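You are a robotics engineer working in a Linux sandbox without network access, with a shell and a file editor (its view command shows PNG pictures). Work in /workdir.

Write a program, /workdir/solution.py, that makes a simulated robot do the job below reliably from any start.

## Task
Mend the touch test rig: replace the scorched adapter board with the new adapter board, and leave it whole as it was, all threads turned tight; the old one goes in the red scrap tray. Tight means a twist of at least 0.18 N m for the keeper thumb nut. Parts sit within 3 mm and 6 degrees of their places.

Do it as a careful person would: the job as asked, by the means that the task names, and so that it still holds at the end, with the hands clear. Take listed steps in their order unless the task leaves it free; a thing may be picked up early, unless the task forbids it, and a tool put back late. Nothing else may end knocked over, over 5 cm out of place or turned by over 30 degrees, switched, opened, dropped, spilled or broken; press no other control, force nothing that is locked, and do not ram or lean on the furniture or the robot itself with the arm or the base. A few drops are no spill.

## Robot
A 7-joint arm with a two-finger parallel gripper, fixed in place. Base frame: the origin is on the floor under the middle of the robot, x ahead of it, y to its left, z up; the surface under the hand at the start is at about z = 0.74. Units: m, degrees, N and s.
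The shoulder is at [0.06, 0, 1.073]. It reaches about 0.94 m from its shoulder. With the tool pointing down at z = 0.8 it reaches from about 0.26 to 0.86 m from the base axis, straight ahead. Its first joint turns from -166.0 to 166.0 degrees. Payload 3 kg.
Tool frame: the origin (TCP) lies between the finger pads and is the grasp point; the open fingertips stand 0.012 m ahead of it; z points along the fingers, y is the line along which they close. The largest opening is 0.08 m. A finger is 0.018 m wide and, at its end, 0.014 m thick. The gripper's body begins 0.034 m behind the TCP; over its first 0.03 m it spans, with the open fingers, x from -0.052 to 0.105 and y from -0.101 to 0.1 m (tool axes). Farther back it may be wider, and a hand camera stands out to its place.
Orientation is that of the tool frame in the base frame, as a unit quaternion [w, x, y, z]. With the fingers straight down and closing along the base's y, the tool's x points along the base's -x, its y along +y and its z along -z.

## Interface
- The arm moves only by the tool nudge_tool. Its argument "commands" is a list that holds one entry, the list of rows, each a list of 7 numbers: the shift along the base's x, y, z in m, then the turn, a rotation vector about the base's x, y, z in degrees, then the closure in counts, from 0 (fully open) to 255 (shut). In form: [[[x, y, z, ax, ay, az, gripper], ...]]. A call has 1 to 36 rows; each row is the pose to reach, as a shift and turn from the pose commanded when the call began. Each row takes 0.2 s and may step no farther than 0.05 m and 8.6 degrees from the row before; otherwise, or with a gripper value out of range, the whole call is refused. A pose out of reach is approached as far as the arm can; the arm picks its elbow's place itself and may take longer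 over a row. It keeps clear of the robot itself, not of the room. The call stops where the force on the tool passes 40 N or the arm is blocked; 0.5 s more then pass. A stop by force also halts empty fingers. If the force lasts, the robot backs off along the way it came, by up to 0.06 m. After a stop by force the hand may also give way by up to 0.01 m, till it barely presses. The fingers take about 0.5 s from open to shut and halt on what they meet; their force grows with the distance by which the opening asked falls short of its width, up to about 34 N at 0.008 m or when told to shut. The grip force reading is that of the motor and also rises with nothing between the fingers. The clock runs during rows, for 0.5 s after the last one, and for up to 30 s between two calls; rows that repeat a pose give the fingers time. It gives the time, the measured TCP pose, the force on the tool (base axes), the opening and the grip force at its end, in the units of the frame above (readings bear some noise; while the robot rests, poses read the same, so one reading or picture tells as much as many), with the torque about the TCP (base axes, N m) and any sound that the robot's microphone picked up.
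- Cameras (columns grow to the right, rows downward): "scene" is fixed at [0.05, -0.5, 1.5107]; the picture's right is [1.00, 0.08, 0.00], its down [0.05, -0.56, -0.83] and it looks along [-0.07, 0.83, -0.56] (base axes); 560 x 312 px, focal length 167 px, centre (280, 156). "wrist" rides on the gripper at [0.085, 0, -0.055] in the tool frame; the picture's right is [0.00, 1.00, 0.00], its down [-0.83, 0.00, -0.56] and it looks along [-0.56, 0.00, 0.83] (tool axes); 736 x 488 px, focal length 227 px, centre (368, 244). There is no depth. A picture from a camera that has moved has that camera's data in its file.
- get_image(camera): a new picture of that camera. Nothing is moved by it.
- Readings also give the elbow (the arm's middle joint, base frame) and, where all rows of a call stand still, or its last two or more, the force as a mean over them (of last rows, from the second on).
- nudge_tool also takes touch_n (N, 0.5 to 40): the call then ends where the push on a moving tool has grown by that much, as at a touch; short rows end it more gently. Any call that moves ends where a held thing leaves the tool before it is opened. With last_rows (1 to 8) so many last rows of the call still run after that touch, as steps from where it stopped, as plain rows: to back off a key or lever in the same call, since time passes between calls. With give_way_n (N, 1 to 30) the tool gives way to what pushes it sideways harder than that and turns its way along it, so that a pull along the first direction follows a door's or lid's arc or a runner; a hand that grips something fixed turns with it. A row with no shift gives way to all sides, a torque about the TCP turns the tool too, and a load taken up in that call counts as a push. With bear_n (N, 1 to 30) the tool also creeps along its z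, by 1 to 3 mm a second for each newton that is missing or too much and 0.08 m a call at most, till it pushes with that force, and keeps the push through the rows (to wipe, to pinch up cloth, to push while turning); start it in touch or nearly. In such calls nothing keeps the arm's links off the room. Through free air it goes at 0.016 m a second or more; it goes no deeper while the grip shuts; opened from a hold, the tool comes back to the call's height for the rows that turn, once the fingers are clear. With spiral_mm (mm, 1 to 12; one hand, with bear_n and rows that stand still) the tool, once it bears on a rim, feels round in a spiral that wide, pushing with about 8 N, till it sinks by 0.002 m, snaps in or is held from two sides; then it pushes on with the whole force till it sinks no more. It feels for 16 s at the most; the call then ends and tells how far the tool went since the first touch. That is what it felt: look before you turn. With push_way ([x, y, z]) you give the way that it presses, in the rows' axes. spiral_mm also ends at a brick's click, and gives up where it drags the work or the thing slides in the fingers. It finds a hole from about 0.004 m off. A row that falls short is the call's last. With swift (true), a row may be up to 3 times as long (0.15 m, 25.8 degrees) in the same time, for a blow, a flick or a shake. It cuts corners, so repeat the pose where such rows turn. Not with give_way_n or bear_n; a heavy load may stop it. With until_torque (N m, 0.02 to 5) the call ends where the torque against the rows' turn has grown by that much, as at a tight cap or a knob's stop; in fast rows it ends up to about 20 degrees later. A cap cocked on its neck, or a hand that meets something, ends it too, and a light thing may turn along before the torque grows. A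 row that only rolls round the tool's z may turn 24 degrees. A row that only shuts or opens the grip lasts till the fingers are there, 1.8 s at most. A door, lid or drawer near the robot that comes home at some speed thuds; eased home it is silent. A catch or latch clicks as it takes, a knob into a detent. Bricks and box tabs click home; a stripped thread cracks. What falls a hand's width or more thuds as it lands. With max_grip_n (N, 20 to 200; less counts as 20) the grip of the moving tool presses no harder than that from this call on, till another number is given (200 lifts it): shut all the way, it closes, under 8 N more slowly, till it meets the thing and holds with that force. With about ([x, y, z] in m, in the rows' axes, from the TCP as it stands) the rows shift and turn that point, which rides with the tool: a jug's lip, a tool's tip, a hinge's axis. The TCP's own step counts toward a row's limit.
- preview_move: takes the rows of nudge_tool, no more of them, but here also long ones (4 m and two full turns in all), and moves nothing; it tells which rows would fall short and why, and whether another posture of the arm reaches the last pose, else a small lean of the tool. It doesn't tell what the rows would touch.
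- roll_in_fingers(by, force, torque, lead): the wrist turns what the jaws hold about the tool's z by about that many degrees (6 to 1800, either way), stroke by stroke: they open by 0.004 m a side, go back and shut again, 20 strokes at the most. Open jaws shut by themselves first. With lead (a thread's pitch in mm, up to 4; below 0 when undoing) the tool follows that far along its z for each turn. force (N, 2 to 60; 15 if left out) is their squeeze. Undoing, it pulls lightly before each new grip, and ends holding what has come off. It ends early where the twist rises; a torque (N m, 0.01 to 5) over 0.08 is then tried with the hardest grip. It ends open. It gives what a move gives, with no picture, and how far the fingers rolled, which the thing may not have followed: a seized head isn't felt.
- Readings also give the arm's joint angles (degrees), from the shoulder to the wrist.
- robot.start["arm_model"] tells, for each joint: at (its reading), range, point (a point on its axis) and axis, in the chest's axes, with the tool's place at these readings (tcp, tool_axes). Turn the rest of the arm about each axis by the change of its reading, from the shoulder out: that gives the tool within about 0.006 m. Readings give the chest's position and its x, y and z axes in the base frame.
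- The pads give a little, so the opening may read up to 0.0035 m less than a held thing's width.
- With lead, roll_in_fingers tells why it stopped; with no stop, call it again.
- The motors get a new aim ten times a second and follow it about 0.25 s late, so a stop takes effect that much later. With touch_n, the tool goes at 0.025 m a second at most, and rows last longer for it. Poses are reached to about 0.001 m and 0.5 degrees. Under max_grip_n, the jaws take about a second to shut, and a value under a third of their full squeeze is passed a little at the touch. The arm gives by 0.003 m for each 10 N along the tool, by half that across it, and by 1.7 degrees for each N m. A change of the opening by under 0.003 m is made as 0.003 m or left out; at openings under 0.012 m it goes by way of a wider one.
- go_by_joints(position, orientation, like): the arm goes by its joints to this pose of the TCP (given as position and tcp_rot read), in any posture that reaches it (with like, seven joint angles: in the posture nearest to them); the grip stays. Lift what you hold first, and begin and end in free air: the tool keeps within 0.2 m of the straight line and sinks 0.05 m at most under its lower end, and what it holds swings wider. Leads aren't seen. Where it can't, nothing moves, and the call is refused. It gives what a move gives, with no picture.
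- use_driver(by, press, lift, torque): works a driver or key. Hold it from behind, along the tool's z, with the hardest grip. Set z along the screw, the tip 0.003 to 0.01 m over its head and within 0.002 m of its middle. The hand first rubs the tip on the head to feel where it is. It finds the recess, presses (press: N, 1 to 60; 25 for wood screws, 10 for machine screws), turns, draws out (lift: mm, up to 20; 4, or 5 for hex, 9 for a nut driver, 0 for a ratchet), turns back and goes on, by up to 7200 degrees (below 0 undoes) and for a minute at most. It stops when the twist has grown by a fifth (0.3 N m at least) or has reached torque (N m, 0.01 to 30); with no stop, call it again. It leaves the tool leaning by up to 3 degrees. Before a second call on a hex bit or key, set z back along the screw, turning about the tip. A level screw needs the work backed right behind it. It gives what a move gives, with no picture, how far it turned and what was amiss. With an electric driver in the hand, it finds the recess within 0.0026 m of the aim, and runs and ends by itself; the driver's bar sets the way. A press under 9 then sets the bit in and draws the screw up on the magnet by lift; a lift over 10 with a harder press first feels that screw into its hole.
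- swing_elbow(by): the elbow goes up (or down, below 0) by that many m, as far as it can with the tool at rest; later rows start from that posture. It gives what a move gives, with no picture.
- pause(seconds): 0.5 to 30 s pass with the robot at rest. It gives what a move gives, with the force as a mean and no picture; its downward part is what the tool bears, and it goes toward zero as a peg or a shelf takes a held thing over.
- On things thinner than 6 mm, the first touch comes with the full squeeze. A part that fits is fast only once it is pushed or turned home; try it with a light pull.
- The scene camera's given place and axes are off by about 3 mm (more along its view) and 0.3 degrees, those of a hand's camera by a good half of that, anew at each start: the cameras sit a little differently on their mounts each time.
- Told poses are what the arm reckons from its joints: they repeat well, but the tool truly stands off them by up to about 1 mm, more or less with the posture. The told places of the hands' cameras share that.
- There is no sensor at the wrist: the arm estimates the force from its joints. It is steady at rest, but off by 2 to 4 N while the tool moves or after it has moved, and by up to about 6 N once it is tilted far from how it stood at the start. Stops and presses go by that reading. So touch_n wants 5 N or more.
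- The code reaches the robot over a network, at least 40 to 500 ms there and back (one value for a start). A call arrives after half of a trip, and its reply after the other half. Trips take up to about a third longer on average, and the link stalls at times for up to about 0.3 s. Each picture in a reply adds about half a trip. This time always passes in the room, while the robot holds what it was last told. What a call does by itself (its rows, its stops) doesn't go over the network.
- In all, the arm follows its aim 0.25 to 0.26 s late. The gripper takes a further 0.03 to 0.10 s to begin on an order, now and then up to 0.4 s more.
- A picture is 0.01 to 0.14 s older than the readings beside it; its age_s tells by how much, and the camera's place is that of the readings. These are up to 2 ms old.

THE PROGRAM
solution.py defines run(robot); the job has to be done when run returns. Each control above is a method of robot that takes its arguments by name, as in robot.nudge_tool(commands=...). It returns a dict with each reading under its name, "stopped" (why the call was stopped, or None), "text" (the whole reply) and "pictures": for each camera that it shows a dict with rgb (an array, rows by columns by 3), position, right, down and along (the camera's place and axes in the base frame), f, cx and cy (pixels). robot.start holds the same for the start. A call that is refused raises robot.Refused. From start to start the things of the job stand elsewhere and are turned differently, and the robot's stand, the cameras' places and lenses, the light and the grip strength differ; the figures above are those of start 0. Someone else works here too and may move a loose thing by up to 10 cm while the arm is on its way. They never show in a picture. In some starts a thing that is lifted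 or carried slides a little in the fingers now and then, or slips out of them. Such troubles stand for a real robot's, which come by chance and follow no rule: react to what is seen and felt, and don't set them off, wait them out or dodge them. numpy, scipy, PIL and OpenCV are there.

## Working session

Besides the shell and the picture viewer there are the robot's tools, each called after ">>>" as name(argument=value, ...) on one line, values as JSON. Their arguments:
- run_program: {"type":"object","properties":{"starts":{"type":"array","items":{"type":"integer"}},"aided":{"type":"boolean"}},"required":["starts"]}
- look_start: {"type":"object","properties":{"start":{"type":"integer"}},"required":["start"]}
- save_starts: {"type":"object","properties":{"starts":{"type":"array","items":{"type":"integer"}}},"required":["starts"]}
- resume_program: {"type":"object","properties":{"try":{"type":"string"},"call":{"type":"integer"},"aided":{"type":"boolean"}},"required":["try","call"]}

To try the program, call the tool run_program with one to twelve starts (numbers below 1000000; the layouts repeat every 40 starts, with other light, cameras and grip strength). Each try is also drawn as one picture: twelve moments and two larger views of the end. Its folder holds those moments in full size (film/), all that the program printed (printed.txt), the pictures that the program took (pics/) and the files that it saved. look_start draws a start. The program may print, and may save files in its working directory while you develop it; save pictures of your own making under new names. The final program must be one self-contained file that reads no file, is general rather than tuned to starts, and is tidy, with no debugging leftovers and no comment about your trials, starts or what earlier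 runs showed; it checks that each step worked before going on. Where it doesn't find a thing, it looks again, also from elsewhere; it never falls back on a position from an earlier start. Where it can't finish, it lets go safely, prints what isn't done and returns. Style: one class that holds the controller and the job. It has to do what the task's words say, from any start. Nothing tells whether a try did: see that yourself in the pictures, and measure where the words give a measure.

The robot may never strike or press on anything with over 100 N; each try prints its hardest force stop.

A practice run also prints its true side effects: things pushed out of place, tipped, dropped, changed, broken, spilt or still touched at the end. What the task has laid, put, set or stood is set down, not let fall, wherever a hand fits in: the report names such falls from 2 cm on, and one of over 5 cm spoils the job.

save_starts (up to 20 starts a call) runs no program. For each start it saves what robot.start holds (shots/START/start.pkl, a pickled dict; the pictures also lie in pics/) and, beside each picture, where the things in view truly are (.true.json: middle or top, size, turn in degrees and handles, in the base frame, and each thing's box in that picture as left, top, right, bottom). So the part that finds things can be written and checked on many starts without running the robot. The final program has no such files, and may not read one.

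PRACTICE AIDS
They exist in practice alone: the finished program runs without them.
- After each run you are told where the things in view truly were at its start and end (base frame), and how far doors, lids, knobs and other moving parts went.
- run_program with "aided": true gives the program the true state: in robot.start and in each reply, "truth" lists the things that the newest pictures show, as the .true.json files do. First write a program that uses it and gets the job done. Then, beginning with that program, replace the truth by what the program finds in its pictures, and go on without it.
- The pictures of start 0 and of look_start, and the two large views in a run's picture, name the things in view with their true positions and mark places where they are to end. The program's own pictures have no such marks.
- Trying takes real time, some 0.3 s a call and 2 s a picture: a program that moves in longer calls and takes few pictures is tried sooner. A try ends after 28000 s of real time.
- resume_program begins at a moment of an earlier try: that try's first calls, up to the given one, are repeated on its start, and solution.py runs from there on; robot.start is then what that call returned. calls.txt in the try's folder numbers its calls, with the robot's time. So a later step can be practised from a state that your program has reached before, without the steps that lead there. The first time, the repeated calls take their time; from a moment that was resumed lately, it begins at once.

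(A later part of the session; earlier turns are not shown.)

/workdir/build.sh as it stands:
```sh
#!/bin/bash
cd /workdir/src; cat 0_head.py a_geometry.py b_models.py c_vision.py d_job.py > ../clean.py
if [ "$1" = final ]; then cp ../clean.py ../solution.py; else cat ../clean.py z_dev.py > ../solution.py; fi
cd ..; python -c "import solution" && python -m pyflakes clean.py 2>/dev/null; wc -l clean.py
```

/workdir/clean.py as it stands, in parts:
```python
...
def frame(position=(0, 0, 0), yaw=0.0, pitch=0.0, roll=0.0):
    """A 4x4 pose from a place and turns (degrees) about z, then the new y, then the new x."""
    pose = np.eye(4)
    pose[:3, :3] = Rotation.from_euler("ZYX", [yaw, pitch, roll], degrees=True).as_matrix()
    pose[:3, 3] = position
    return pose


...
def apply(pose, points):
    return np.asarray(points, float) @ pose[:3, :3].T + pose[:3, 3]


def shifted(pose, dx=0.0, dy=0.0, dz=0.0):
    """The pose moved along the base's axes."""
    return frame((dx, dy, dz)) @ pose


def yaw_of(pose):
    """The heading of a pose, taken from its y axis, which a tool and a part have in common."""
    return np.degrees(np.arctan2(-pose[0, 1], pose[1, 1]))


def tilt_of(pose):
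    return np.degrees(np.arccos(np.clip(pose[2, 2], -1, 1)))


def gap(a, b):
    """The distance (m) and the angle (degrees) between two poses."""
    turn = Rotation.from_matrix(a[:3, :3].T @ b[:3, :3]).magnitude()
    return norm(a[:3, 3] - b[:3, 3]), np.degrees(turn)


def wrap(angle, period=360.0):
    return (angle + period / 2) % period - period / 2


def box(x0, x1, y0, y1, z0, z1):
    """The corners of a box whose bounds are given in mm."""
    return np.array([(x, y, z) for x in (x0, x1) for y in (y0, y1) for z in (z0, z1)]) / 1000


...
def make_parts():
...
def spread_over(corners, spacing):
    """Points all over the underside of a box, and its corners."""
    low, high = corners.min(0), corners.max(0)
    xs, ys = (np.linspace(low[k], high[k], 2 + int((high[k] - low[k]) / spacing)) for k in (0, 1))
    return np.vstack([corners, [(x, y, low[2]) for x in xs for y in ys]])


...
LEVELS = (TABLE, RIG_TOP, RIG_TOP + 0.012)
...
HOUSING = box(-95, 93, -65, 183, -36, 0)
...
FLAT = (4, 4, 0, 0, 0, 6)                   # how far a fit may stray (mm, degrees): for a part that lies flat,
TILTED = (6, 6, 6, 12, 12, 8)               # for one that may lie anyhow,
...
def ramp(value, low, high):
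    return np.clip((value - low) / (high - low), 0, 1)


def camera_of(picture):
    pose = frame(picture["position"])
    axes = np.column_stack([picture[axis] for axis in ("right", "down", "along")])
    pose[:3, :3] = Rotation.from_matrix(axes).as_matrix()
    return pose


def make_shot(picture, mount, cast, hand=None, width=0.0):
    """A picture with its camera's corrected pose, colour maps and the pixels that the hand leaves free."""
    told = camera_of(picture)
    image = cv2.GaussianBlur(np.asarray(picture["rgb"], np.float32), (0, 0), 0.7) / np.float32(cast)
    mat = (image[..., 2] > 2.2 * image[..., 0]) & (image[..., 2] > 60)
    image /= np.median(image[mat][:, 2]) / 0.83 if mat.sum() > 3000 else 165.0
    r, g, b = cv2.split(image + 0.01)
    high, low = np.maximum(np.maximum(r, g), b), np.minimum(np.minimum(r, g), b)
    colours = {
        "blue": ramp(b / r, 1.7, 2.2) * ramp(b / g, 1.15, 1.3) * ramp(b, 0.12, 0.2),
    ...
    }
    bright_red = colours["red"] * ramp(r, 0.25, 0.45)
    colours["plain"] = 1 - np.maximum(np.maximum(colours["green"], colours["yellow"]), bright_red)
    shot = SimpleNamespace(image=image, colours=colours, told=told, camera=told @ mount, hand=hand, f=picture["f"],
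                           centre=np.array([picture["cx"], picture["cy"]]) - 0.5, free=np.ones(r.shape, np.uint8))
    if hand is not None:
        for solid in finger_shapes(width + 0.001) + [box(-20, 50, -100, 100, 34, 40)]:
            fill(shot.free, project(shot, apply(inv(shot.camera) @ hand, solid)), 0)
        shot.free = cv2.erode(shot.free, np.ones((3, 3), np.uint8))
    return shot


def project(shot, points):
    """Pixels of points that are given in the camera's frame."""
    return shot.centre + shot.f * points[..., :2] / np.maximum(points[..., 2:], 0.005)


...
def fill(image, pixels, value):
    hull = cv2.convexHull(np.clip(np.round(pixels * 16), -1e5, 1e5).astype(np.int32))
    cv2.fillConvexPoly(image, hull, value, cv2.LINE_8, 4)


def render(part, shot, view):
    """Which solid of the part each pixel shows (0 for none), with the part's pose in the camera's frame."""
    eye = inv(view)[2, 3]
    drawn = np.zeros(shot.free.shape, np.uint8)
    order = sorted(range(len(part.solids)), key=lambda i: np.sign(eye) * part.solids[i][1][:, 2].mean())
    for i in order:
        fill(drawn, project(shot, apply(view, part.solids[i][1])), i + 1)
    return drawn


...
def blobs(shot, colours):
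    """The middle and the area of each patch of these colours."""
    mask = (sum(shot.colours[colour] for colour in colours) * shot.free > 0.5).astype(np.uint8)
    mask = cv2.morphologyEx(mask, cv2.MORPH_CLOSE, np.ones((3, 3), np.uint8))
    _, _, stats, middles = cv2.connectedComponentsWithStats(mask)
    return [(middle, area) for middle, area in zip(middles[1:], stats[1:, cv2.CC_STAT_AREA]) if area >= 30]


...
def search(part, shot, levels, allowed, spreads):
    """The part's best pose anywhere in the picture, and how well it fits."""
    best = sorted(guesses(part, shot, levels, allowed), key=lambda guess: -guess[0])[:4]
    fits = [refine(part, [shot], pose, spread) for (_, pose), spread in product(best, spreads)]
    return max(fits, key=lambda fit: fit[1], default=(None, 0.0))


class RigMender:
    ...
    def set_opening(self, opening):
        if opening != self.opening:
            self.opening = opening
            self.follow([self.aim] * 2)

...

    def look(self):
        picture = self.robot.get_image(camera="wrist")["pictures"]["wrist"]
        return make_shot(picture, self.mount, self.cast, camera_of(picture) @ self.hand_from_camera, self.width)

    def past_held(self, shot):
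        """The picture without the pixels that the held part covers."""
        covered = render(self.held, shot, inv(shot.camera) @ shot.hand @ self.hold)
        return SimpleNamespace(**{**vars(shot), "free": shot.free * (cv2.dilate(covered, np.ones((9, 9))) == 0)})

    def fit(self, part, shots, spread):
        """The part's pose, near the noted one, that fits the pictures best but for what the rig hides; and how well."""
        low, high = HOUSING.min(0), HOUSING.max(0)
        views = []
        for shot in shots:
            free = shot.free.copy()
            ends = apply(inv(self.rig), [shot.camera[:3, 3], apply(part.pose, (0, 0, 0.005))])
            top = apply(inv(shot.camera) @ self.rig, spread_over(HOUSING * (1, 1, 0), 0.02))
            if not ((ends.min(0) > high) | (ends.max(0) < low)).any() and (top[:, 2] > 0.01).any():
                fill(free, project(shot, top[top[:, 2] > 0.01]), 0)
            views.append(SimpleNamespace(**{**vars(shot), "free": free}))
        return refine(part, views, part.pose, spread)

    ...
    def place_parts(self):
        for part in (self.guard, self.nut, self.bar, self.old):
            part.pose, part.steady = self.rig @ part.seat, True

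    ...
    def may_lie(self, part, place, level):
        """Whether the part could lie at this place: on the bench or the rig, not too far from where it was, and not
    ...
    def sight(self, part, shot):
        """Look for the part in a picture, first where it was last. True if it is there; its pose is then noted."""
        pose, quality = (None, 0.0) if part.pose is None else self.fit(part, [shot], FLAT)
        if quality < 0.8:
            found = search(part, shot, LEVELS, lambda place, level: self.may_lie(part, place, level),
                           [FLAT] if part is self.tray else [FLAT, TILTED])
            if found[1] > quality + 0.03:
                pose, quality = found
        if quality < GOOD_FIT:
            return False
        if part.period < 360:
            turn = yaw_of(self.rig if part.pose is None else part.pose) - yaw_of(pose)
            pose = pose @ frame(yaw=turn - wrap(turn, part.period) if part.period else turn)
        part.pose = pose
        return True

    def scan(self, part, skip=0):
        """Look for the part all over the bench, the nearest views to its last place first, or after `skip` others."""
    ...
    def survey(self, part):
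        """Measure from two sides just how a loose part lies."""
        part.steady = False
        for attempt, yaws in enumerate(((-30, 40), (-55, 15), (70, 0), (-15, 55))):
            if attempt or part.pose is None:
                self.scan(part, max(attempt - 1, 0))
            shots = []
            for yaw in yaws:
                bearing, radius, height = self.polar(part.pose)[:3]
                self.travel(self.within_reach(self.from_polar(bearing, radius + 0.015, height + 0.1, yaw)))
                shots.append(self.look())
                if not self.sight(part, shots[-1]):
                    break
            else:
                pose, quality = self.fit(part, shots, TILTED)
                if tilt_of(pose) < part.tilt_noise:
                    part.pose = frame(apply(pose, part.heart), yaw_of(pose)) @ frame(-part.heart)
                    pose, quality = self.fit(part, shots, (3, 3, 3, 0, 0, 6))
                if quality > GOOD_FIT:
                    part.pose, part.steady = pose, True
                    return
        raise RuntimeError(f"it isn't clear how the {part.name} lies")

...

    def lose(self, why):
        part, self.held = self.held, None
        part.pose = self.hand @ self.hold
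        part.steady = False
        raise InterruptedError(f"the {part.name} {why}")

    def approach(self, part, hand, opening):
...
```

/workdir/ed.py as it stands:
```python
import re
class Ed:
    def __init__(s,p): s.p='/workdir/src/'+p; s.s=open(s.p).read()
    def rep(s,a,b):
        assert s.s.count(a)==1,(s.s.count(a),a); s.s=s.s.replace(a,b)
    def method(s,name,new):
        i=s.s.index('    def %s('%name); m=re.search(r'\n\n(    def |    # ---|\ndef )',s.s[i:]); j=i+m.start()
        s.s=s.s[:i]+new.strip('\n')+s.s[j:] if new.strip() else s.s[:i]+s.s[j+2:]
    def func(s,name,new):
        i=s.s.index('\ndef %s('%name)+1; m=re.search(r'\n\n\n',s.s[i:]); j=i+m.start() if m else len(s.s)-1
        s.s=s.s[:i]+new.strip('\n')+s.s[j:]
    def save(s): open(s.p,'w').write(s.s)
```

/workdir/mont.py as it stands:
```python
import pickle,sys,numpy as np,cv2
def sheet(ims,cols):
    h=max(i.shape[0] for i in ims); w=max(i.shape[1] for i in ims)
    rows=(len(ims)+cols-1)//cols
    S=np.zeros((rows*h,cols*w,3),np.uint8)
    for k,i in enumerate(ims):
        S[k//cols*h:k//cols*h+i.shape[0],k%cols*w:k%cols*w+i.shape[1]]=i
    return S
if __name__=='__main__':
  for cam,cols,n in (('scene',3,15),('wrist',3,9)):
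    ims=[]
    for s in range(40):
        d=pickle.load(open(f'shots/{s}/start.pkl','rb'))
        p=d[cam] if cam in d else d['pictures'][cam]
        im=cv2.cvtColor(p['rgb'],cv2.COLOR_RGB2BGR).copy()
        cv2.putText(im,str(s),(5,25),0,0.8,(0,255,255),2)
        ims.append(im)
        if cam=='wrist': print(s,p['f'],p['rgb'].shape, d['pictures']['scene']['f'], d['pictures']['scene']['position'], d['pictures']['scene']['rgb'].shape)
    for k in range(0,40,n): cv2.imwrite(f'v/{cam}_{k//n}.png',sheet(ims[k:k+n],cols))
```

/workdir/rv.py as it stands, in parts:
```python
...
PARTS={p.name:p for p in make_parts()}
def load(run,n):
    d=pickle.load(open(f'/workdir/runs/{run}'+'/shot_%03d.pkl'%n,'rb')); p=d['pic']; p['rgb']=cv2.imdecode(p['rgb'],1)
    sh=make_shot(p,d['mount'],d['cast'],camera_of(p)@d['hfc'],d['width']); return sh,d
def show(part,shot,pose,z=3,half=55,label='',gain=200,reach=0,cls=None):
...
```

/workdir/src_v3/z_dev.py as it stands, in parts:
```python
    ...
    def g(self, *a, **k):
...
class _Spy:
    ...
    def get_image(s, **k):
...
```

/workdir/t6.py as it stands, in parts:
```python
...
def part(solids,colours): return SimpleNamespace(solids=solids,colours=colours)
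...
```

View /workdir/runs/026_start101/film.png

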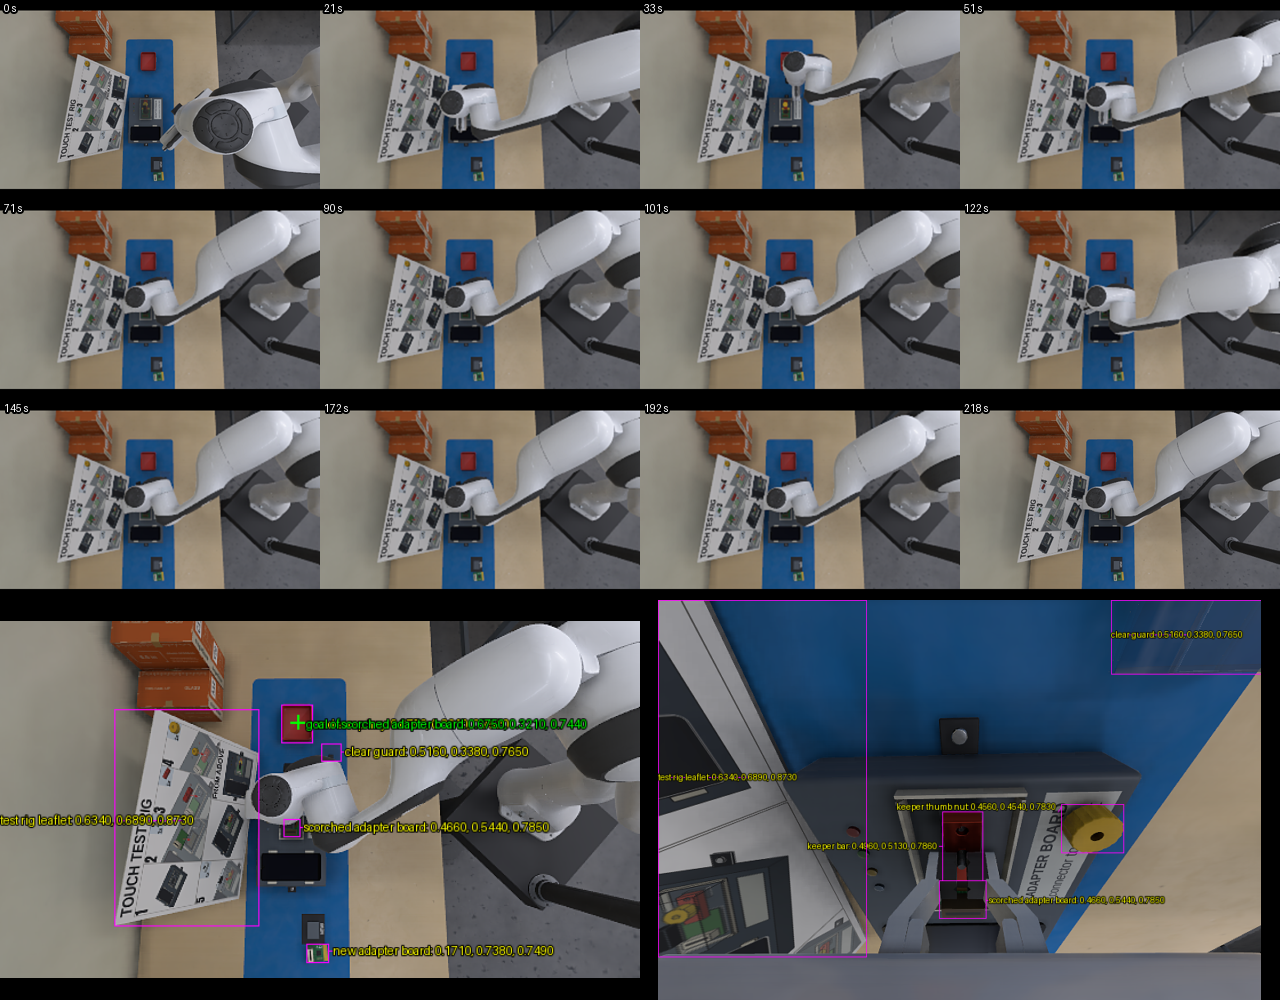

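```bash
cd /workdir; cat runs/025_start101/pics/311_wrist.json; cat > rp.py <<'E'
# replay helpers for runs without dev pickles
import json,glob
exec(open('/workdir/rv.py').read())
def pic(run,n):
    p=json.load(open(f'/workdir/runs/{run}/pics/{n:03d}_wrist.json')); p['rgb']=cv2.imread(f'/workdir/runs/{run}/pics/{n:03d}_wrist.png')[...,::-1].copy(); return p
def job(run,rig):
    j=object.__new__(RigMender); j.parts=make_parts(); j.guard,j.nut,j.bar,j.old,j.new,j.tray=j.parts
    d=pickle.load(open('/workdir/runs/026_start101/shot_005.pkl','rb')); j.hand_from_camera=d['hfc']; j.mount=d['mount']; j.cast=d['cast']; j.rig=d['rig']; j.held=None
    j.leaflet=([0.],[0.085]); return j
def shot(j,run,n,w=0.049):
    p=pic(run,n); return make_shot(p,j.mount,j.cast,camera_of(p)@j.hand_from_camera,w)
def P(j,T):
    if T is None: return None
    R=inv(j.rig)@T; return '(%.1f %.1f %.1f y%.1f t%.1f)'%(*(R[:3,3]*1000),yaw_of(R),tilt_of(R))
E
cat > t24.py <<'E'
exec(open('/workdir/rp.py').read())
run='025_start101'; j=job(run,None); j.place_parts(); g=j.guard; g.pose=j.rig@frame((-0.11,-0.16,-0.036)); g.steady=False
ims=[]
for n in (311,313,315,318,320,322,324,326,328,330,332,335,337,339):
    s=shot(j,run,n); q0=j.fit(g,[s],FLAT)[1]
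    f=search(g,s,LEVELS,lambda p,l:j.may_lie(g,p,l),[FLAT,TILTED])
    r=j.sight(g,s) if n!=311 else None
    print(n,'near %.2f'%q0,'search %.2f'%f[1],P(j,f[0]),r,P(j,g.pose))
    if f[0] is not None: ims.append(show(g,s,f[0],label='%d %.2f'%(n,f[1]),z=3,half=45))
while len(ims)%5: ims.append(ims[0]*0)
cv2.imwrite('v/g.png',np.vstack([np.hstack(ims[i:i+5]) for i in range(0,len(ims),5)]))
E
python t24.py
```

```text
{"position": [0.4548, 0.2776, 0.8862], "right": [-0.7086, 0.7056, 0.0029], "down": [0.5833, 0.5835, 0.5651], "along": [0.3971, 0.4021, -0.825], "f": 226.8, "cx": 368.0, "cy": 244.0, "age_s": 0.026}311 near 0.00 search 0.86 (-160.9 -113.4 -36.6 y-1.2 t6.0) None (-110.0 -160.0 -36.0 y0.0 t0.0)
313 near 0.00 search 0.00 None False (-110.0 -160.0 -36.0 y0.0 t0.0)
315 near 0.00 search 0.47 (-27.6 -90.4 -40.3 y0.1 t8.4) False (-110.0 -160.0 -36.0 y0.0 t0.0)
318 near 0.00 search 0.20 (-18.6 33.5 -0.3 y43.3 t7.6) False (-110.0 -160.0 -36.0 y0.0 t0.0)
320 near 0.00 search 0.00 (126.0 -79.7 -36.0 y25.1 t0.0) False (-110.0 -160.0 -36.0 y0.0 t0.0)
322 near 0.00 search 0.00 None False (-110.0 -160.0 -36.0 y0.0 t0.0)
324 near 0.00 search 0.28 (-34.6 19.3 12.0 y87.1 t0.0) False (-110.0 -160.0 -36.0 y0.0 t0.0)
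326 near 0.00 search 0.55 (-12.8 26.2 0.5 y73.7 t0.9) True (-12.8 26.2 0.5 y73.7 t0.9)
328 near 0.18 search 0.82 (79.2 -69.2 12.7 y73.3 t4.3) True (79.2 -69.2 12.7 y73.3 t4.3)
330 near 0.00 search 0.39 (105.8 -59.2 13.8 y76.5 t10.9) False (79.2 -69.2 12.7 y73.3 t4.3)
332 near 0.00 search 0.43 (-29.1 -85.0 -34.7 y9.3 t4.0) False (79.2 -69.2 12.7 y73.3 t4.3)
335 near 0.00 search 0.82 (-156.9 -114.0 -37.3 y-0.9 t3.0) True (-156.9 -114.0 -37.3 y-0.9 t3.0)
337 near 0.92 search 0.91 (-156.8 -114.3 -36.0 y-1.4 t0.0) True (-157.0 -112.6 -37.3 y-0.1 t3.0)
339 near 0.90 search 0.91 (-156.6 -114.4 -36.0 y-0.9 t0.0) True (-157.1 -111.7 -37.2 y0.1 t3.0)
```

```bash
cd /workdir; cat > t25.py <<'E'
exec(open('/workdir/rp.py').read())
run='025_start101'; j=job(run,None); j.place_parts(); g=j.guard; T=j.rig@frame((-0.157,-0.114,-0.036),-1); g.pose=T
a=[];b=[]
for n in (311,313,315,318,320,324,332,335):
    s=shot(j,run,n); pose,q=j.fit(g,[s],FLAT)
    m=render(g,s,inv(s.camera)@T)>0; m=cv2.erode(m.astype(np.uint8),np.ones((3,3)))>0
    print(n,'q %.2f'%q,np.round(np.percentile(s.image[m],[10,50,90],axis=0),2).tolist(), np.round(s.colours['black'][m].mean(),2))
    a.append(show(g,s,T,label='%d %.2f'%(n,q),z=2,half=45)); b.append(show(g,s,T,z=2,half=45,cls='black'))
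cv2.imwrite('v/g.png',np.vstack([np.hstack(a),np.hstack(b)]))
E
python t25.py; cat bench.py | head -60
```

```text
311 q 0.82 [[0.21, 0.21, 0.23], [0.23, 0.23, 0.25], [0.3, 0.29, 0.3]] 0.83
313 q 0.29 [[0.29, 0.29, 0.32], [0.31, 0.31, 0.34], [0.35, 0.35, 0.38]] 0.15
315 q 0.22 [[0.24, 0.24, 0.28], [0.34, 0.34, 0.37], [0.34, 0.35, 0.38]] 0.12
318 q 0.62 [[0.17, 0.17, 0.18], [0.3, 0.3, 0.32], [0.32, 0.33, 0.34]] 0.45
320 q 0.46 [[0.16, 0.16, 0.19], [0.29, 0.29, 0.31], [0.3, 0.31, 0.33]] 0.43
324 q 0.52 [[0.15, 0.16, 0.18], [0.28, 0.29, 0.31], [0.3, 0.3, 0.32]] 0.47
332 q 0.23 [[0.25, 0.25, 0.28], [0.33, 0.34, 0.36], [0.34, 0.34, 0.37]] 0.12
335 q 0.80 [[0.17, 0.19, 0.22], [0.23, 0.24, 0.26], [0.26, 0.27, 0.31]] 0.8
from rv import *
import sys
from multiprocessing import Pool
NM={'guard':'clear guard','thumb nut':'keeper thumb nut','keeper bar':'keeper bar','scorched board':'scorched adapter board','new board':'new adapter board'}
def jobs():
    import re
    for D in sorted(glob.glob('/workdir/runs/0*')):
        if not os.path.exists(D+'/log.txt') or int(D.split('/')[-1][:3])<17: continue
        n=0
        for l in open(D+'/log.txt'):
            m=re.search(r'\[pic (\d+)\]',l)
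            if m: n=int(m.group(1))
            m=re.match(r' *(confirm|sight) (guard|thumb nut|keeper bar|scorched board|new board) ',l)
            if m: yield D.split('/')[-1],n,m.group(1),m.group(2)
def one(a):
    run,n,kind,name=a
    d=pickle.load(open(f'/workdir/runs/{run}/shot_%03d.pkl'%n,'rb'))
    if 'poses' not in d or d['rig'] is None: return
    p=d['pic']; p['rgb']=cv2.imdecode(p['rgb'],1)
    sh=make_shot(p,d['mount'],d['cast'],camera_of(p)@d['hfc'],d['width'])
    t=[x for x in d['truth'] or [] if x['name']==NM[name] and 'centre' in x]
    if not t or t[0]['tilt']>2: return
    t=t[0]; part=PARTS[name]; cz={'guard':25.5,'thumb nut':7.5,'keeper bar':4.5}.get(name,9)/1000
    part.pose=frame(np.array(t['centre'])-(0,0,cz),t['yaw']+90); j=object.__new__(RigMender); j.rig=d['rig']
    if d['poses'][name] is not None and abs(d['poses'][name][2,3]-part.pose[2,3])<0.0015: part.pose[2,3]=d['poses'][name][2,3]
    pose,q=j.fit(part,[sh],FLAT)
    return (*a,round(q,2),round(gap(pose,part.pose)[0]*1e3,1))
import os
if __name__=='__main__':
    with Pool(2) as P: R=[r for r in P.map(one,list(jobs()),8) if r]
    pickle.dump(R,open('bench.pkl','wb'))
    for name in NM:
        for kind in ('confirm','sight'):
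            q=np.array([r[4] for r in R if r[3]==name and r[2]==kind]); e=np.array([r[5] for r in R if r[3]==name and r[2]==kind])
            if len(q): print(name,kind,len(q),'q',np.percentile(q,(0,5,25,50)).round(2),'err',np.percentile(e,(50,95,100)).round(1))
    for r in sorted(R,key=lambda r:r[4])[:int(sys.argv[1])]: print(*r,end=' | ')
```

View /workdir/v/g.png

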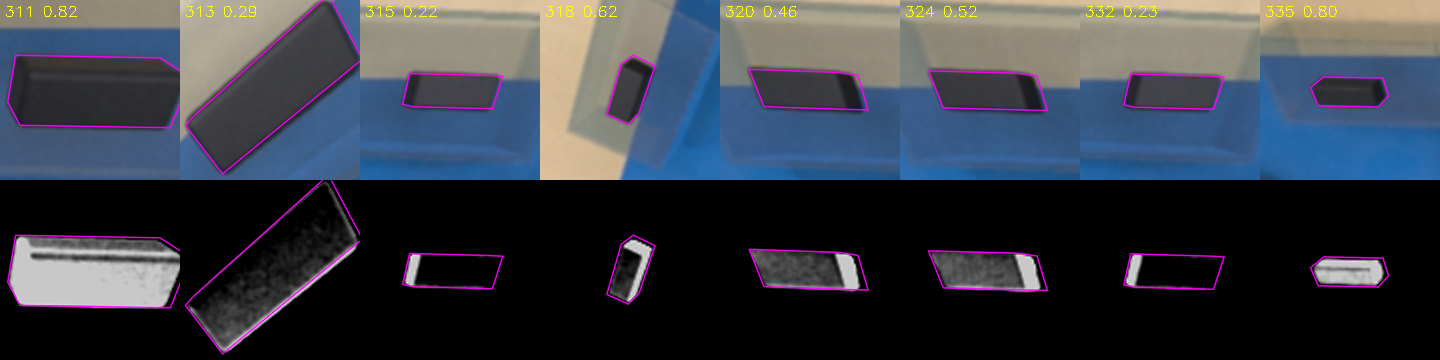

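```bash
cd /workdir; cat > t26.py <<'E'
from rv import *
import os
from multiprocessing import Pool
def one(f):
    run=f.split('/')[-2]; n=int(f[-7:-4]); d=pickle.load(open(f,'rb'))
    if 'poses' not in d or d['rig'] is None or d['held']=='guard': return
    t=[x for x in d['truth'] or [] if x['name']=='clear guard' and 'centre' in x]
    if not t or t[0]['tilt']>2: return
    t=t[0]; T=frame(np.array(t['centre'])-(0,0,.0255),t['yaw']+90); g=PARTS['guard']
    p=d['pic']; p['rgb']=cv2.imdecode(p['rgb'],1); s=make_shot(p,d['mount'],d['cast'],camera_of(p)@d['hfc'],d['width'])
    v=inv(s.camera)@T
    if v[2,3]<0.05 or norm(v[:3,3])>0.42: return
    m0=(render(g,s,v)>0).astype(np.uint8); k=lambda n:np.ones((n,n),np.uint8)
    m=(cv2.erode(m0,k(5))*s.free)>0; ring=((cv2.dilate(m0,k(11))-cv2.dilate(m0,k(7)))*s.free)>0
    if m.sum()<40 or (m0*s.free).sum()<0.9*m0.sum() or m0[0].any() or m0[:,0].any() or m0[:,-1].any(): return
    hi=s.image.max(2)+.01; lo=s.image.min(2)+.01; R=(inv(d['rig'])@T)[:3,3]
    neutral=lo/hi>0.6
    return run,n,R[2]>-0.01,*np.percentile(hi[m],(50,85)),np.percentile((lo/hi)[m],15),*[((hi<x)&neutral)[ring].mean() for x in (.31,.36,.41,.46,.51)],*[((hi<x)&(lo/hi>0.75))[ring].mean() for x in (.31,.36,.41,.46,.51)]
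fs=[f for f in sorted(glob.glob('/workdir/runs/0*/shot_*.pkl')) if int(f.split('/')[-2][:3])>=19]
with Pool(2) as P: R=[r for r in P.map(one,fs,16) if r]
pickle.dump(R,open('g26.pkl','wb'))
for on in (True,False):
    A=np.array([r[3:] for r in R if r[2]==on]); print('on rig' if on else 'bench',len(A))
    print(np.percentile(A,(2,10,50,90,98,100),axis=0).round(2))
E
time python t26.py
```

```text
on rig 261
[[0.17 0.18 0.76 0.   0.   0.01 0.2  0.42 0.   0.   0.01 0.2  0.4 ]
 [0.18 0.2  0.84 0.   0.   0.05 0.32 0.63 0.   0.   0.05 0.31 0.51]
 [0.21 0.23 0.92 0.   0.02 0.2  0.62 0.78 0.   0.02 0.19 0.57 0.69]
 [0.25 0.27 0.95 0.02 0.12 0.41 0.76 0.88 0.02 0.12 0.39 0.71 0.77]
 [0.26 0.29 0.96 0.15 0.25 0.6  0.82 0.97 0.15 0.25 0.57 0.77 0.86]
 [0.27 0.36 0.97 0.25 0.37 0.78 0.91 0.99 0.25 0.37 0.75 0.81 0.9 ]]
bench 297
[[0.16 0.21 0.66 0.   0.   0.   0.   0.   0.   0.   0.   0.   0.  ]
 [0.17 0.24 0.7  0.   0.   0.   0.   0.   0.   0.   0.   0.   0.  ]
 [0.21 0.35 0.79 0.   0.   0.   0.   0.   0.   0.   0.   0.   0.  ]
 [0.32 0.47 0.91 0.   0.   0.1  0.37 0.58 0.   0.   0.1  0.36 0.4 ]
 [0.37 0.51 0.93 0.   0.05 0.35 0.61 0.91 0.   0.04 0.35 0.49 0.58]
 [0.45 0.53 0.95 0.07 0.33 0.57 0.85 1.   0.07 0.33 0.54 0.56 0.59]]
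real	0m25.936s
user	0m42.058s
sys	0m4.896s
```

```bash
cd /workdir; cp -r src src_v4; python - <<'E'
from ed import Ed
e=Ed('a_geometry.py')
e.rep('''def box(x0''','''def turned_like(pose, other, period):
    """Of the poses in which a thing with this symmetry looks the same, the one that is turned most like another."""
    turn = yaw_of(other) - yaw_of(pose)
    return pose @ frame(yaw=turn - wrap(turn, period) if period else turn)


def box(x0''')
e.save()
e=Ed('c_vision.py')
e.rep('''def make_shot(picture, mount, cast, hand=None, width=0.0):
    """A picture with its camera's corrected pose, colour maps and the pixels that the hand leaves free."""''',
'''def make_shot(picture, mount, cast, hand=None, width=0.0, rig=None):
    """A picture with its camera's corrected pose, colour maps and the pixels that the hand leaves free. Black that
    catches the light looks dark grey, so that counts as black too, except against the rig's grey housing."""''')
e.rep('''        shot.free = cv2.erode(shot.free, np.ones((3, 3), np.uint8))
''','''        shot.free = cv2.erode(shot.free, np.ones((3, 3), np.uint8))
    if rig is not None:
        grey = ramp(high, 0.56, 0.46) * ramp(low / high, 0.6, 0.72) * ramp(b / r, 0.92, 1.0)
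        colours["black"] = np.maximum(colours["black"], grey * beside(shot, rig, HOUSING))
''')
e.rep('''def render(part, shot, view):''','''def beside(shot, pose, corners):
    """The pixels that a box at this pose leaves free. It may reach behind the camera."""
    points = apply(inv(shot.camera) @ pose, np.vstack([spread_over(level, 0.02) for level in (corners, corners[1::2])]))
    free = np.ones_like(shot.free)
    if (points[:, 2] > 0.01).any():
        fill(free, project(shot, points[points[:, 2] > 0.01]), 0)
    return free


def render(part, shot, view):''')
e.save()
e=Ed('d_job.py')
e.method('look','''
    def look(self):
        picture = self.robot.get_image(camera="wrist")["pictures"]["wrist"]
        hand = camera_of(picture) @ self.hand_from_camera
        return make_shot(picture, self.mount, self.cast, hand, self.width, self.rig)
''')
e.rep('''            free = shot.free.copy()
            ends = apply(inv(self.rig), [shot.camera[:3, 3], apply(part.pose, (0, 0, 0.005))])
            top = apply(inv(shot.camera) @ self.rig, spread_over(HOUSING * (1, 1, 0), 0.02))
            if not ((ends.min(0) > high) | (ends.max(0) < low)).any() and (top[:, 2] > 0.01).any():
                fill(free, project(shot, top[top[:, 2] > 0.01]), 0)
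            views.append(SimpleNamespace(**{**vars(shot), "free": free}))
''','''            ends = apply(inv(self.rig), [shot.camera[:3, 3], apply(part.pose, (0, 0, 0.005))])
            in_plain_view = ((ends.min(0) > high) | (ends.max(0) < low)).any()
            views.append(shot if in_plain_view else masked(shot, beside(shot, self.rig, HOUSING * (1, 1, 0))))
''')
e.rep('''        return SimpleNamespace(**{**vars(shot), "free": shot.free * (cv2.dilate(covered, np.ones((9, 9))) == 0)})
''','''        return masked(shot, cv2.dilate(covered, np.ones((9, 9))) == 0)
''')
e.rep('''        if part.period < 360:
            turn = yaw_of(self.rig if part.pose is None else part.pose) - yaw_of(pose)
            pose = pose @ frame(yaw=turn - wrap(turn, part.period) if part.period else turn)
        part.pose = pose
        return True
''','''        part.pose = turned_like(pose, self.rig if part.pose is None else part.pose, part.period)
        return True
''')
e.rep('''        """Measure from two sides just how a loose part lies."""
        part.steady = False
        for attempt, yaws in enumerate(((-30, 40), (-55, 15), (70, 0), (-15, 55))):
            if attempt or part.pose is None:
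                self.scan(part, max(attempt - 1, 0))
''','''        """Measure from two sides just how a loose part lies. What one side alone shows is forgotten again."""
        last, part.steady = part.pose, False
        for attempt, yaws in enumerate(((-30, 40), (-55, 15), (70, 0), (-15, 55))):
            if attempt or last is None:
                part.pose = last
                self.scan(part, max(attempt - 1, 0))
''')
e.rep('''                    part.pose, part.steady = pose, True
''','''                    part.pose, part.steady = pose if last is None else turned_like(pose, last, part.period), True
''')
e.rep('''    def lose(self, why):
        part, self.held = self.held, None
        part.pose = self.hand @ self.hold
        part.steady = False
''','''    def lose(self, why):
        """Note that the held part is gone, and let go of whatever the fingers have shut on instead."""
        part, self.held = self.held, None
        part.pose, part.steady = self.hand @ self.hold, False
        self.set_opening(self.hold_width + 0.014)
''')
e.save()
e=Ed('c_vision.py')
e.rep('''def project(shot, points):''','''def masked(shot, free):
    """The picture with no more than these pixels left free."""
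    return SimpleNamespace(**{**vars(shot), "free": shot.free * free})


def project(shot, points):''')
e.save()
E
cp clean.py clean_old.py; ./build.sh; awk 'length>120' clean.py
sed -i 's/d\[.width.\]); return sh,d/d["width"],d["rig"]); return sh,d/' rv.py; sed -i "s/camera_of(p)@d\['hfc'\],d\['width'\])/camera_of(p)@d['hfc'],d['width'],d['rig'])/" bench.py; sed -i 's/j.hand_from_camera,w)/j.hand_from_camera,w,j.rig)/' rp.py; python t24.py; python t25.py | cut -c1-12
```

```text
1143 clean.py
311 near 0.00 search 0.92 (-160.8 -114.1 -36.5 y-1.5 t5.7) None (-110.0 -160.0 -36.0 y0.0 t0.0)
313 near 0.00 search 0.95 (-162.0 -113.9 -35.2 y-1.6 t6.8) True (-162.0 -113.9 -35.2 y-1.6 t6.8)
315 near 0.90 search 0.89 (-147.9 -111.7 -35.5 y-2.3 t11.8) True (-162.1 -114.4 -35.1 y-0.9 t6.8)
318 near 0.80 search 0.91 (-157.1 -115.1 -36.0 y-2.1 t0.0) True (-157.1 -115.1 -36.0 y-2.1 t0.0)
320 near 0.87 search 0.89 (-150.4 -114.7 -36.4 y-1.1 t8.6) True (-157.7 -115.2 -36.0 y-1.8 t0.0)
322 near 0.00 search 0.00 None False (-157.7 -115.2 -36.0 y-1.8 t0.0)
324 near 0.87 search 0.90 (-150.2 -115.3 -36.6 y-0.7 t8.8) True (-157.7 -114.8 -36.0 y-1.9 t0.0)
326 near 0.00 search 0.55 (-12.8 26.2 0.5 y73.7 t0.9) True (-12.8 26.2 0.5 y73.7 t0.9)
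328 near 0.18 search 0.75 (-56.2 172.0 3.2 y75.6 t11.3) True (-56.2 172.0 3.2 y75.6 t11.3)
330 near 0.00 search 0.62 (-52.6 241.7 -36.0 y90.4 t0.0) True (-52.6 241.7 -36.0 y90.4 t0.0)
332 near 0.00 search 0.00 None False (-52.6 241.7 -36.0 y90.4 t0.0)
335 near 0.00 search 0.31 (-97.9 259.0 -36.9 y13.9 t4.7) False (-52.6 241.7 -36.0 y90.4 t0.0)
337 near 0.00 search 0.81 (31.7 6.4 -0.4 y-4.2 t19.9) True (31.7 6.4 -0.4 y175.8 t19.9)
339 near 0.00 search 0.95 (-156.6 -114.4 -36.0 y-0.9 t0.0) True (-156.6 -114.4 -36.0 y179.1 t0.0)
311 q 0.87 [
313 q 0.91 [
315 q 0.73 [
318 q 0.91 [
320 q 0.69 [
324 q 0.76 [
332 q 0.84 [
335 q 0.89 [
```

```bash
cd /workdir; cat > t27.py <<'E'
from rv import *
import os,sys
from multiprocessing import Pool
def one(f):
    run=f.split('/')[-2]; n=int(f[-7:-4]); d=pickle.load(open(f,'rb'))
    if 'poses' not in d or d['rig'] is None or d['held']: return
    t=[x for x in d['truth'] or [] if x['name']=='clear guard' and 'centre' in x]
    if not t or t[0]['tilt']>2: return
    t=t[0]; T=frame(np.array(t['centre'])-(0,0,.0255),t['yaw']+90)
    j=object.__new__(RigMender); j.parts=make_parts(); j.guard,j.nut,j.bar,j.old,j.new,j.tray=j.parts; j.rig=d['rig']; g=j.guard
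    p=d['pic']; p['rgb']=cv2.imdecode(p['rgb'],1); out=[]
    for rig in (None,d['rig']):
        s=make_shot(p,d['mount'],d['cast'],camera_of(p)@d['hfc'],d['width'],rig)
        v=inv(s.camera)@T
        if v[2,3]<0.05 or norm(v[:3,3])>0.42: return
        m0=(render(g,s,v)>0).astype(np.uint8)
        if m0.sum()<100 or (m0*s.free).sum()<0.9*m0.sum() or m0[0].any() or m0[:,0].any() or m0[:,-1].any(): return
        g.pose=T; qf=j.fit(g,[s],FLAT); 
        g.pose=shifted(T,0.05,0.03); ok=j.sight(g,s)
        out+=[qf[1],gap(qf[0],T)[0]*1e3,0 if not ok else 1 if norm(apply(g.pose,g.heart)-apply(T,g.heart))<0.02 else -1]
    return run,n,(inv(d['rig'])@T)[2,3]>-0.01,*out
fs=[f for f in sorted(glob.glob('/workdir/runs/0*/shot_*.pkl')) if int(f.split('/')[-2][:3])>=19]
with Pool(2) as P: R=[r for r in P.map(one,fs,16) if r]
pickle.dump(R,open('g27.pkl','wb'))
for on in (True,False):
    A=np.array([r[3:] for r in R if r[2]==on]); print('on rig' if on else 'bench',len(A))
    for k,name in ((0,'old'),(3,'new')):
        print(name,'q',np.percentile(A[:,k],(0,2,10,25,50)).round(2),'err',np.percentile(A[:,k+1],(50,90,98)).round(1),'hit/none/false',[(A[:,k+2]==v).sum() for v in (1,0,-1)])
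print([ (r[0],r[1],round(r[3],2),round(r[6],2)) for r in R if r[6]<r[3]-0.08])
E
time python t27.py
```

```text
on rig 261
old q [0.69 0.77 0.85 0.89 0.94] err [1.  2.3 3.6] hit/none/false [np.int64(259), np.int64(1), np.int64(1)]
new q [0.69 0.77 0.85 0.89 0.94] err [1.  2.3 3.6] hit/none/false [np.int64(257), np.int64(1), np.int64(3)]
bench 249
old q [0.36 0.47 0.52 0.57 0.64] err [1.1 2.  2.7] hit/none/false [np.int64(167), np.int64(31), np.int64(51)]
new q [0.6  0.69 0.75 0.83 0.91] err [1.  1.8 2.7] hit/none/false [np.int64(236), np.int64(3), np.int64(10)]
[('019_start1', 8, np.float64(0.95), np.float64(0.8)), ('019_start1', 32, np.float64(0.96), np.float64(0.8)), ('019_start16', 8, np.float64(0.95), np.float64(0.63)), ('019_start17', 8, np.float64(0.96), np.float64(0.75)), ('019_start17', 32, np.float64(0.97), np.float64(0.75)), ('019_start22', 8, np.float64(0.96), np.float64(0.72)), ('019_start24', 8, np.float64(0.98), np.float64(0.77)), ('019_start33', 8, np.float64(0.94), np.float64(0.83)), ('019_start33', 37, np.float64(0.93), np.float64(0.83)), ('019_start39', 8, np.float64(0.96), np.float64(0.83)), ('019_start39', 32, np.float64(0.96), np.float64(0.8)), ('019_start4', 8, np.float64(0.96), np.float64(0.87)), ('019_start4', 38, np.float64(0.97), np.float64(0.87)), ('022_start16', 8, np.float64(0.94), np.float64(0.68)), ('022_start16', 32, np.float64(0.93), np.float64(0.69)), ('022_start18', 8, np.float64(0.96), np.float64(0.6)), ('022_start18', 29, np.float64(0.96), np.float64(0.8)), ('022_start19', 8, np.float64(0.96), np.float64(0.87)), ('022_start19', 29, np.float64(0.96), np.float64(0.86)), ('022_start20', 8, np.float64(0.97), np.float64(0.8)), ('022_start20', 29, np.float64(0.95), np.float64(0.81)), ('022_start21', 8, np.float64(0.98), np.float64(0.75)),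 ('022_start22', 11, np.float64(0.97), np.float64(0.78)), ('022_start22', 35, np.float64(0.97), np.float64(0.77)), ('022_start23', 8, np.float64(0.96), np.float64(0.72)), ('022_start23', 29, np.float64(0.97), np.float64(0.73)), ('022_start24', 8, np.float64(0.98), np.float64(0.79)), ('022_start24', 35, np.float64(0.97), np.float64(0.84)), ('022_start30', 8, np.float64(0.97), np.float64(0.67)), ('022_start30', 32, np.float64(0.97), np.float64(0.7)), ('022_start36', 8, np.float64(0.96), np.float64(0.78)), ('022_start36', 38, np.float64(0.97), np.float64(0.78)), ('022_start6', 8, np.float64(0.95), np.float64(0.77)), ('022_start8', 8, np.float64(0.96), np.float64(0.82)), ('022_start8', 32, np.float64(0.97), np.float64(0.81)), ('024_start77', 8, np.float64(0.97), np.float64(0.87)), ('024_start77', 29, np.float64(0.97), np.float64(0.87))]
real	3m19.713s
user	6m16.092s
sys	0m9.730s
```

```bash
cd /workdir; cat > t28.py <<'E'
from rv import *
a=[];b=[]
for run,n in (('022_start18',8),('019_start16',8),('022_start30',8),('022_start23',29),('019_start24',8)):
    s,d=load(run,n); g=PARTS['guard']; t=[x for x in d['truth'] if x['name']=='clear guard' and 'centre' in x][0]; T=frame(np.array(t['centre'])-(0,0,.0255),t['yaw']+90)
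    a.append(show(g,s,T,z=2,half=70,label=run)); b.append(show(g,s,T,z=2,half=70,cls='black'))
    m0=(render(g,s,inv(s.camera)@T)>0).astype(np.uint8); k=lambda n:np.ones((n,n),np.uint8)
    ring=((cv2.dilate(m0,k(21))-cv2.dilate(m0,k(7)))*s.free*(s.colours['black']>0.3))>0
    print(run,ring.sum(),np.percentile(s.image[ring],(10,50,90),axis=0).round(2).tolist())
cv2.imwrite('v/g.png',np.vstack([np.hstack(a),np.hstack(b)]))
E
python t28.py
```

```text
022_start18 605 [[0.31, 0.35, 0.4], [0.34, 0.37, 0.44], [0.39, 0.43, 0.47]]
019_start16 698 [[0.28, 0.3, 0.32], [0.29, 0.34, 0.4], [0.3, 0.35, 0.45]]
022_start30 673 [[0.3, 0.36, 0.4], [0.36, 0.38, 0.45], [0.37, 0.4, 0.47]]
022_start23 502 [[0.26, 0.28, 0.31], [0.3, 0.34, 0.41], [0.31, 0.35, 0.44]]
019_start24 377 [[0.35, 0.38, 0.43], [0.36, 0.4, 0.45], [0.37, 0.41, 0.48]]
```

View /workdir/v/g.png

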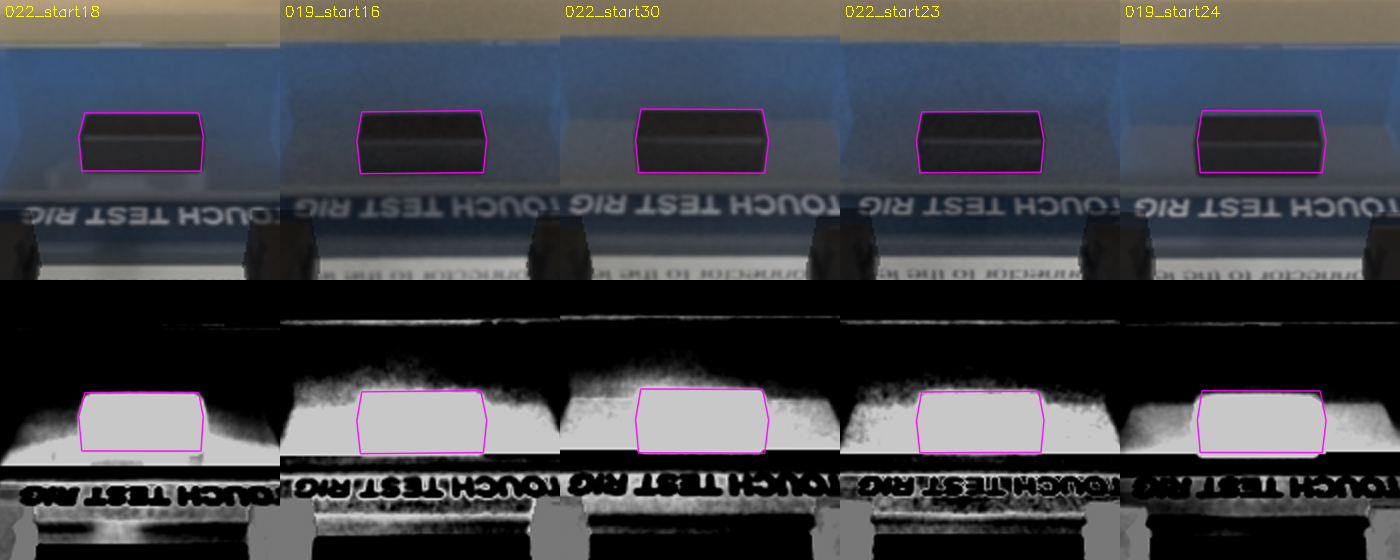

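```bash
cd /workdir; python - <<'E'
from ed import Ed
e=Ed('c_vision.py'); e.rep('ramp(low / high, 0.6, 0.72) * ramp(b / r','ramp(low / high, 0.76, 0.85) * ramp(b / r'); e.save()
E
./build.sh; sed -e 's/for rig in (None,d\[.rig.\]):/if (inv(d["rig"])@T)[2,3]>-0.01: return\n    for rig in (None,d["rig"]):/' -e 's/for on in (True,False):/for on in (False,):/' -e 's/^print(\[ (r\[0\].*/print([(r[0],r[1],float(round(r[3],2)),float(round(r[6],2))) for r in R if r[6]<0.7 or r[6]<r[3]-0.12]); print([(r[0],r[1],r[8]) for r in R if r[8]<1])/' t27.py > t29.py; python t29.py; python t24.py | head -7
```

```text
1143 clean.py
bench 249
old q [0.36 0.47 0.52 0.57 0.64] err [1.1 2.  2.7] hit/none/false [np.int64(167), np.int64(31), np.int64(51)]
new q [0.65 0.7  0.77 0.87 0.93] err [1.  1.9 2.7] hit/none/false [np.int64(245), np.int64(0), np.int64(4)]
[('022_start18', 8, 0.96, 0.71), ('022_start20', 8, 0.97, 0.83), ('022_start20', 29, 0.95, 0.82), ('022_start30', 8, 0.97, 0.79), ('022_start30', 32, 0.97, 0.8), ('023_start25', 16, 0.53, 0.69), ('023_start29', 30, 0.51, 0.68), ('023_start31', 14, 0.55, 0.67), ('024_start78', 37, 0.7, 0.65), ('024_start78', 38, 0.74, 0.67)]
[('022_start36', 29, -1), ('023_start21', 51, -1), ('023_start28', 18, -1), ('023_start28', 20, -1)]
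311 near 0.00 search 0.91 (-161.0 -114.3 -36.5 y-1.7 t5.9) None (-110.0 -160.0 -36.0 y0.0 t0.0)
313 near 0.00 search 0.94 (-162.0 -113.9 -35.1 y-1.6 t6.8) True (-162.0 -113.9 -35.1 y-1.6 t6.8)
315 near 0.86 search 0.89 (-158.0 -115.2 -38.1 y-1.1 t2.2) True (-162.1 -114.4 -35.1 y-0.8 t6.8)
318 near 0.80 search 0.91 (-154.7 -114.4 -37.9 y-1.5 t4.5) True (-154.7 -114.4 -37.9 y-1.5 t4.5)
320 near 0.78 search 0.88 (-150.4 -115.3 -36.7 y-0.9 t8.5) True (-150.4 -115.3 -36.7 y-0.9 t8.5)
322 near 0.00 search 0.00 None False (-150.4 -115.3 -36.7 y-0.9 t8.5)
324 near 0.89 search 0.89 (-150.2 -115.0 -36.6 y-0.7 t8.7) True (-150.4 -115.0 -36.7 y-0.9 t8.5)
```

```bash
cd /workdir; cat > t30.py <<'E'
from rv import *
import os,sys
from multiprocessing import Pool
NM={'thumb nut':'keeper thumb nut','keeper bar':'keeper bar','scorched board':'scorched adapter board','new board':'new adapter board','scrap tray':'red scrap tray'}
def one(f):
    run=f.split('/')[-2]; n=int(f[-7:-4]); d=pickle.load(open(f,'rb')); out=[]
    if 'poses' not in d or d['rig'] is None or d['held']: return []
    j=object.__new__(RigMender); j.parts=make_parts(); j.guard,j.nut,j.bar,j.old,j.new,j.tray=j.parts; j.rig=d['rig']
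    p=d['pic']; p['rgb']=cv2.imdecode(p['rgb'],1); s=make_shot(p,d['mount'],d['cast'],camera_of(p)@d['hfc'],d['width'],d['rig'])
    for g in j.parts[1:]:
        t=[x for x in d['truth'] or [] if x['name']==NM[g.name] and 'centre' in x]
        if not t or t[0]['tilt']>2: continue
        t=t[0]; cz={'thumb nut':7.5,'keeper bar':4.5,'scrap tray':12.5}.get(g.name,9)/1000
        T=frame(np.array(t['centre'])-(0,0,cz),t['yaw']+90); R=(inv(j.rig)@T)[:3,3]
        if norm(R[:2])<0.04 or (g is j.old and R[1]<-0.2): continue
        v=inv(s.camera)@T
        if v[2,3]<0.05 or norm(v[:3,3])>0.3: continue
        m0=(render(g,s,v)>0).astype(np.uint8)
        if m0.sum()<100 or (m0*s.free).sum()<0.9*m0.sum() or m0[0].any() or m0[:,0].any() or m0[:,-1].any(): continue
        if R[2]<-0.02 and (m0*beside(s,j.rig,HOUSING*(1,1,0))).sum()<0.9*m0.sum(): continue
        if (n+len(g.name))%2: continue
        g.pose=T; qf=j.fit(g,[s],FLAT)
        g.pose=shifted(T,0.05,0.03); ok=j.sight(g,s)
        out.append((g.name,run,n,round(float(qf[1]),2),round(float(norm(v[:3,3])),2),0 if not ok else 1 if norm(apply(g.pose,g.heart)-apply(T,g.heart))<0.02 and (not g.period or abs(wrap(yaw_of(g.pose)-yaw_of(T),g.period))<20) else -1))
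    return out
fs=[f for f in sorted(glob.glob('/workdir/runs/0*/shot_*.pkl')) if int(f.split('/')[-2][:3])>=22]
with Pool(2) as P: R=sum(P.map(one,fs,16),[])
pickle.dump(R,open('g30.pkl','wb'))
for name in NM:
    A=np.array([r[3:] for r in R if r[0]==name])
    if len(A): print(name,len(A),'q',np.percentile(A[:,0],(0,2,10,25,50)).round(2),'hit/none/false',[int((A[:,2]==v).sum()) for v in (1,0,-1)])
    print('   ',[r[1:] for r in R if r[0]==name and r[5]<1][:14])
E
time python t30.py
```

```text
thumb nut 170 q [0.85 0.86 0.88 0.91 0.93] hit/none/false [170, 0, 0]
    []
keeper bar 83 q [0.66 0.82 0.87 0.9  0.91] hit/none/false [83, 0, 0]
    []
scorched board 3 q [0.73 0.73 0.73 0.74 0.75] hit/none/false [3, 0, 0]
    []
new board 81 q [0.69 0.72 0.78 0.83 0.88] hit/none/false [75, 6, 0]
    [('022_start21', 23, 0.78, 0.15, 0), ('022_start21', 29, 0.78, 0.15, 0), ('022_start21', 35, 0.76, 0.15, 0), ('022_start21', 41, 0.78, 0.15, 0), ('022_start21', 47, 0.76, 0.15, 0), ('024_start72', 19, 0.78, 0.17, 0)]
scrap tray 16 q [0.52 0.55 0.64 0.66 0.71] hit/none/false [15, 1, 0]
    [('024_start61', 34, 0.63, 0.22, 0)]
real	0m50.370s
user	1m28.677s
sys	0m9.019s
```

```bash
cd /workdir; cat > t31.py <<'E'
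from rv import *
a=[];b=[]
for run,n,name,tn,cz in (('022_start21',23,'new board','new adapter board',9),('024_start72',19,'new board','new adapter board',9),('024_start61',34,'scrap tray','red scrap tray',12.5)):
    s,d=load(run,n); g=PARTS[name]; t=[x for x in d['truth'] if x['name']==tn and 'centre' in x][0]; T=frame(np.array(t['centre'])-(0,0,cz/1000),t['yaw']+90)
    s.colours['k']=sum(s.colours[c] for c in g.colours)
    a.append(show(g,s,T,z=2,half=70,label=run)); b.append(show(g,s,T,z=2,half=70,cls='k'))
    c=project(s,apply(inv(s.camera)@T,g.heart)); keys=np.array([False]+[c_ in g.colours for c_,_ in g.solids])
    print(run,(keys[render(g,s,inv(s.camera)@T)]*s.free).sum(),[(np.round(m-c),int(ar)) for m,ar in blobs(s,g.colours) if norm(m-c)<60], (inv(d['rig'])@T)[:3,3])
cv2.imwrite('v/g.png',np.vstack([np.hstack(a),np.hstack(b)]))
E
python t31.py
```

```text
022_start21 3854 [(array([-15., -11.]), 1273), (array([31., -2.]), 1303)] [-0.07086631  0.36590452 -0.036     ]
024_start72 3261 [(array([-5., -8.]), 1837), (array([ 42., -16.]), 74)] [-0.14386684  0.36326868 -0.036     ]
024_start61 31438 [(array([-35., -19.]), 22974), (array([24., 16.]), 105)] [-0.00950863 -0.28507819 -0.0365    ]
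```

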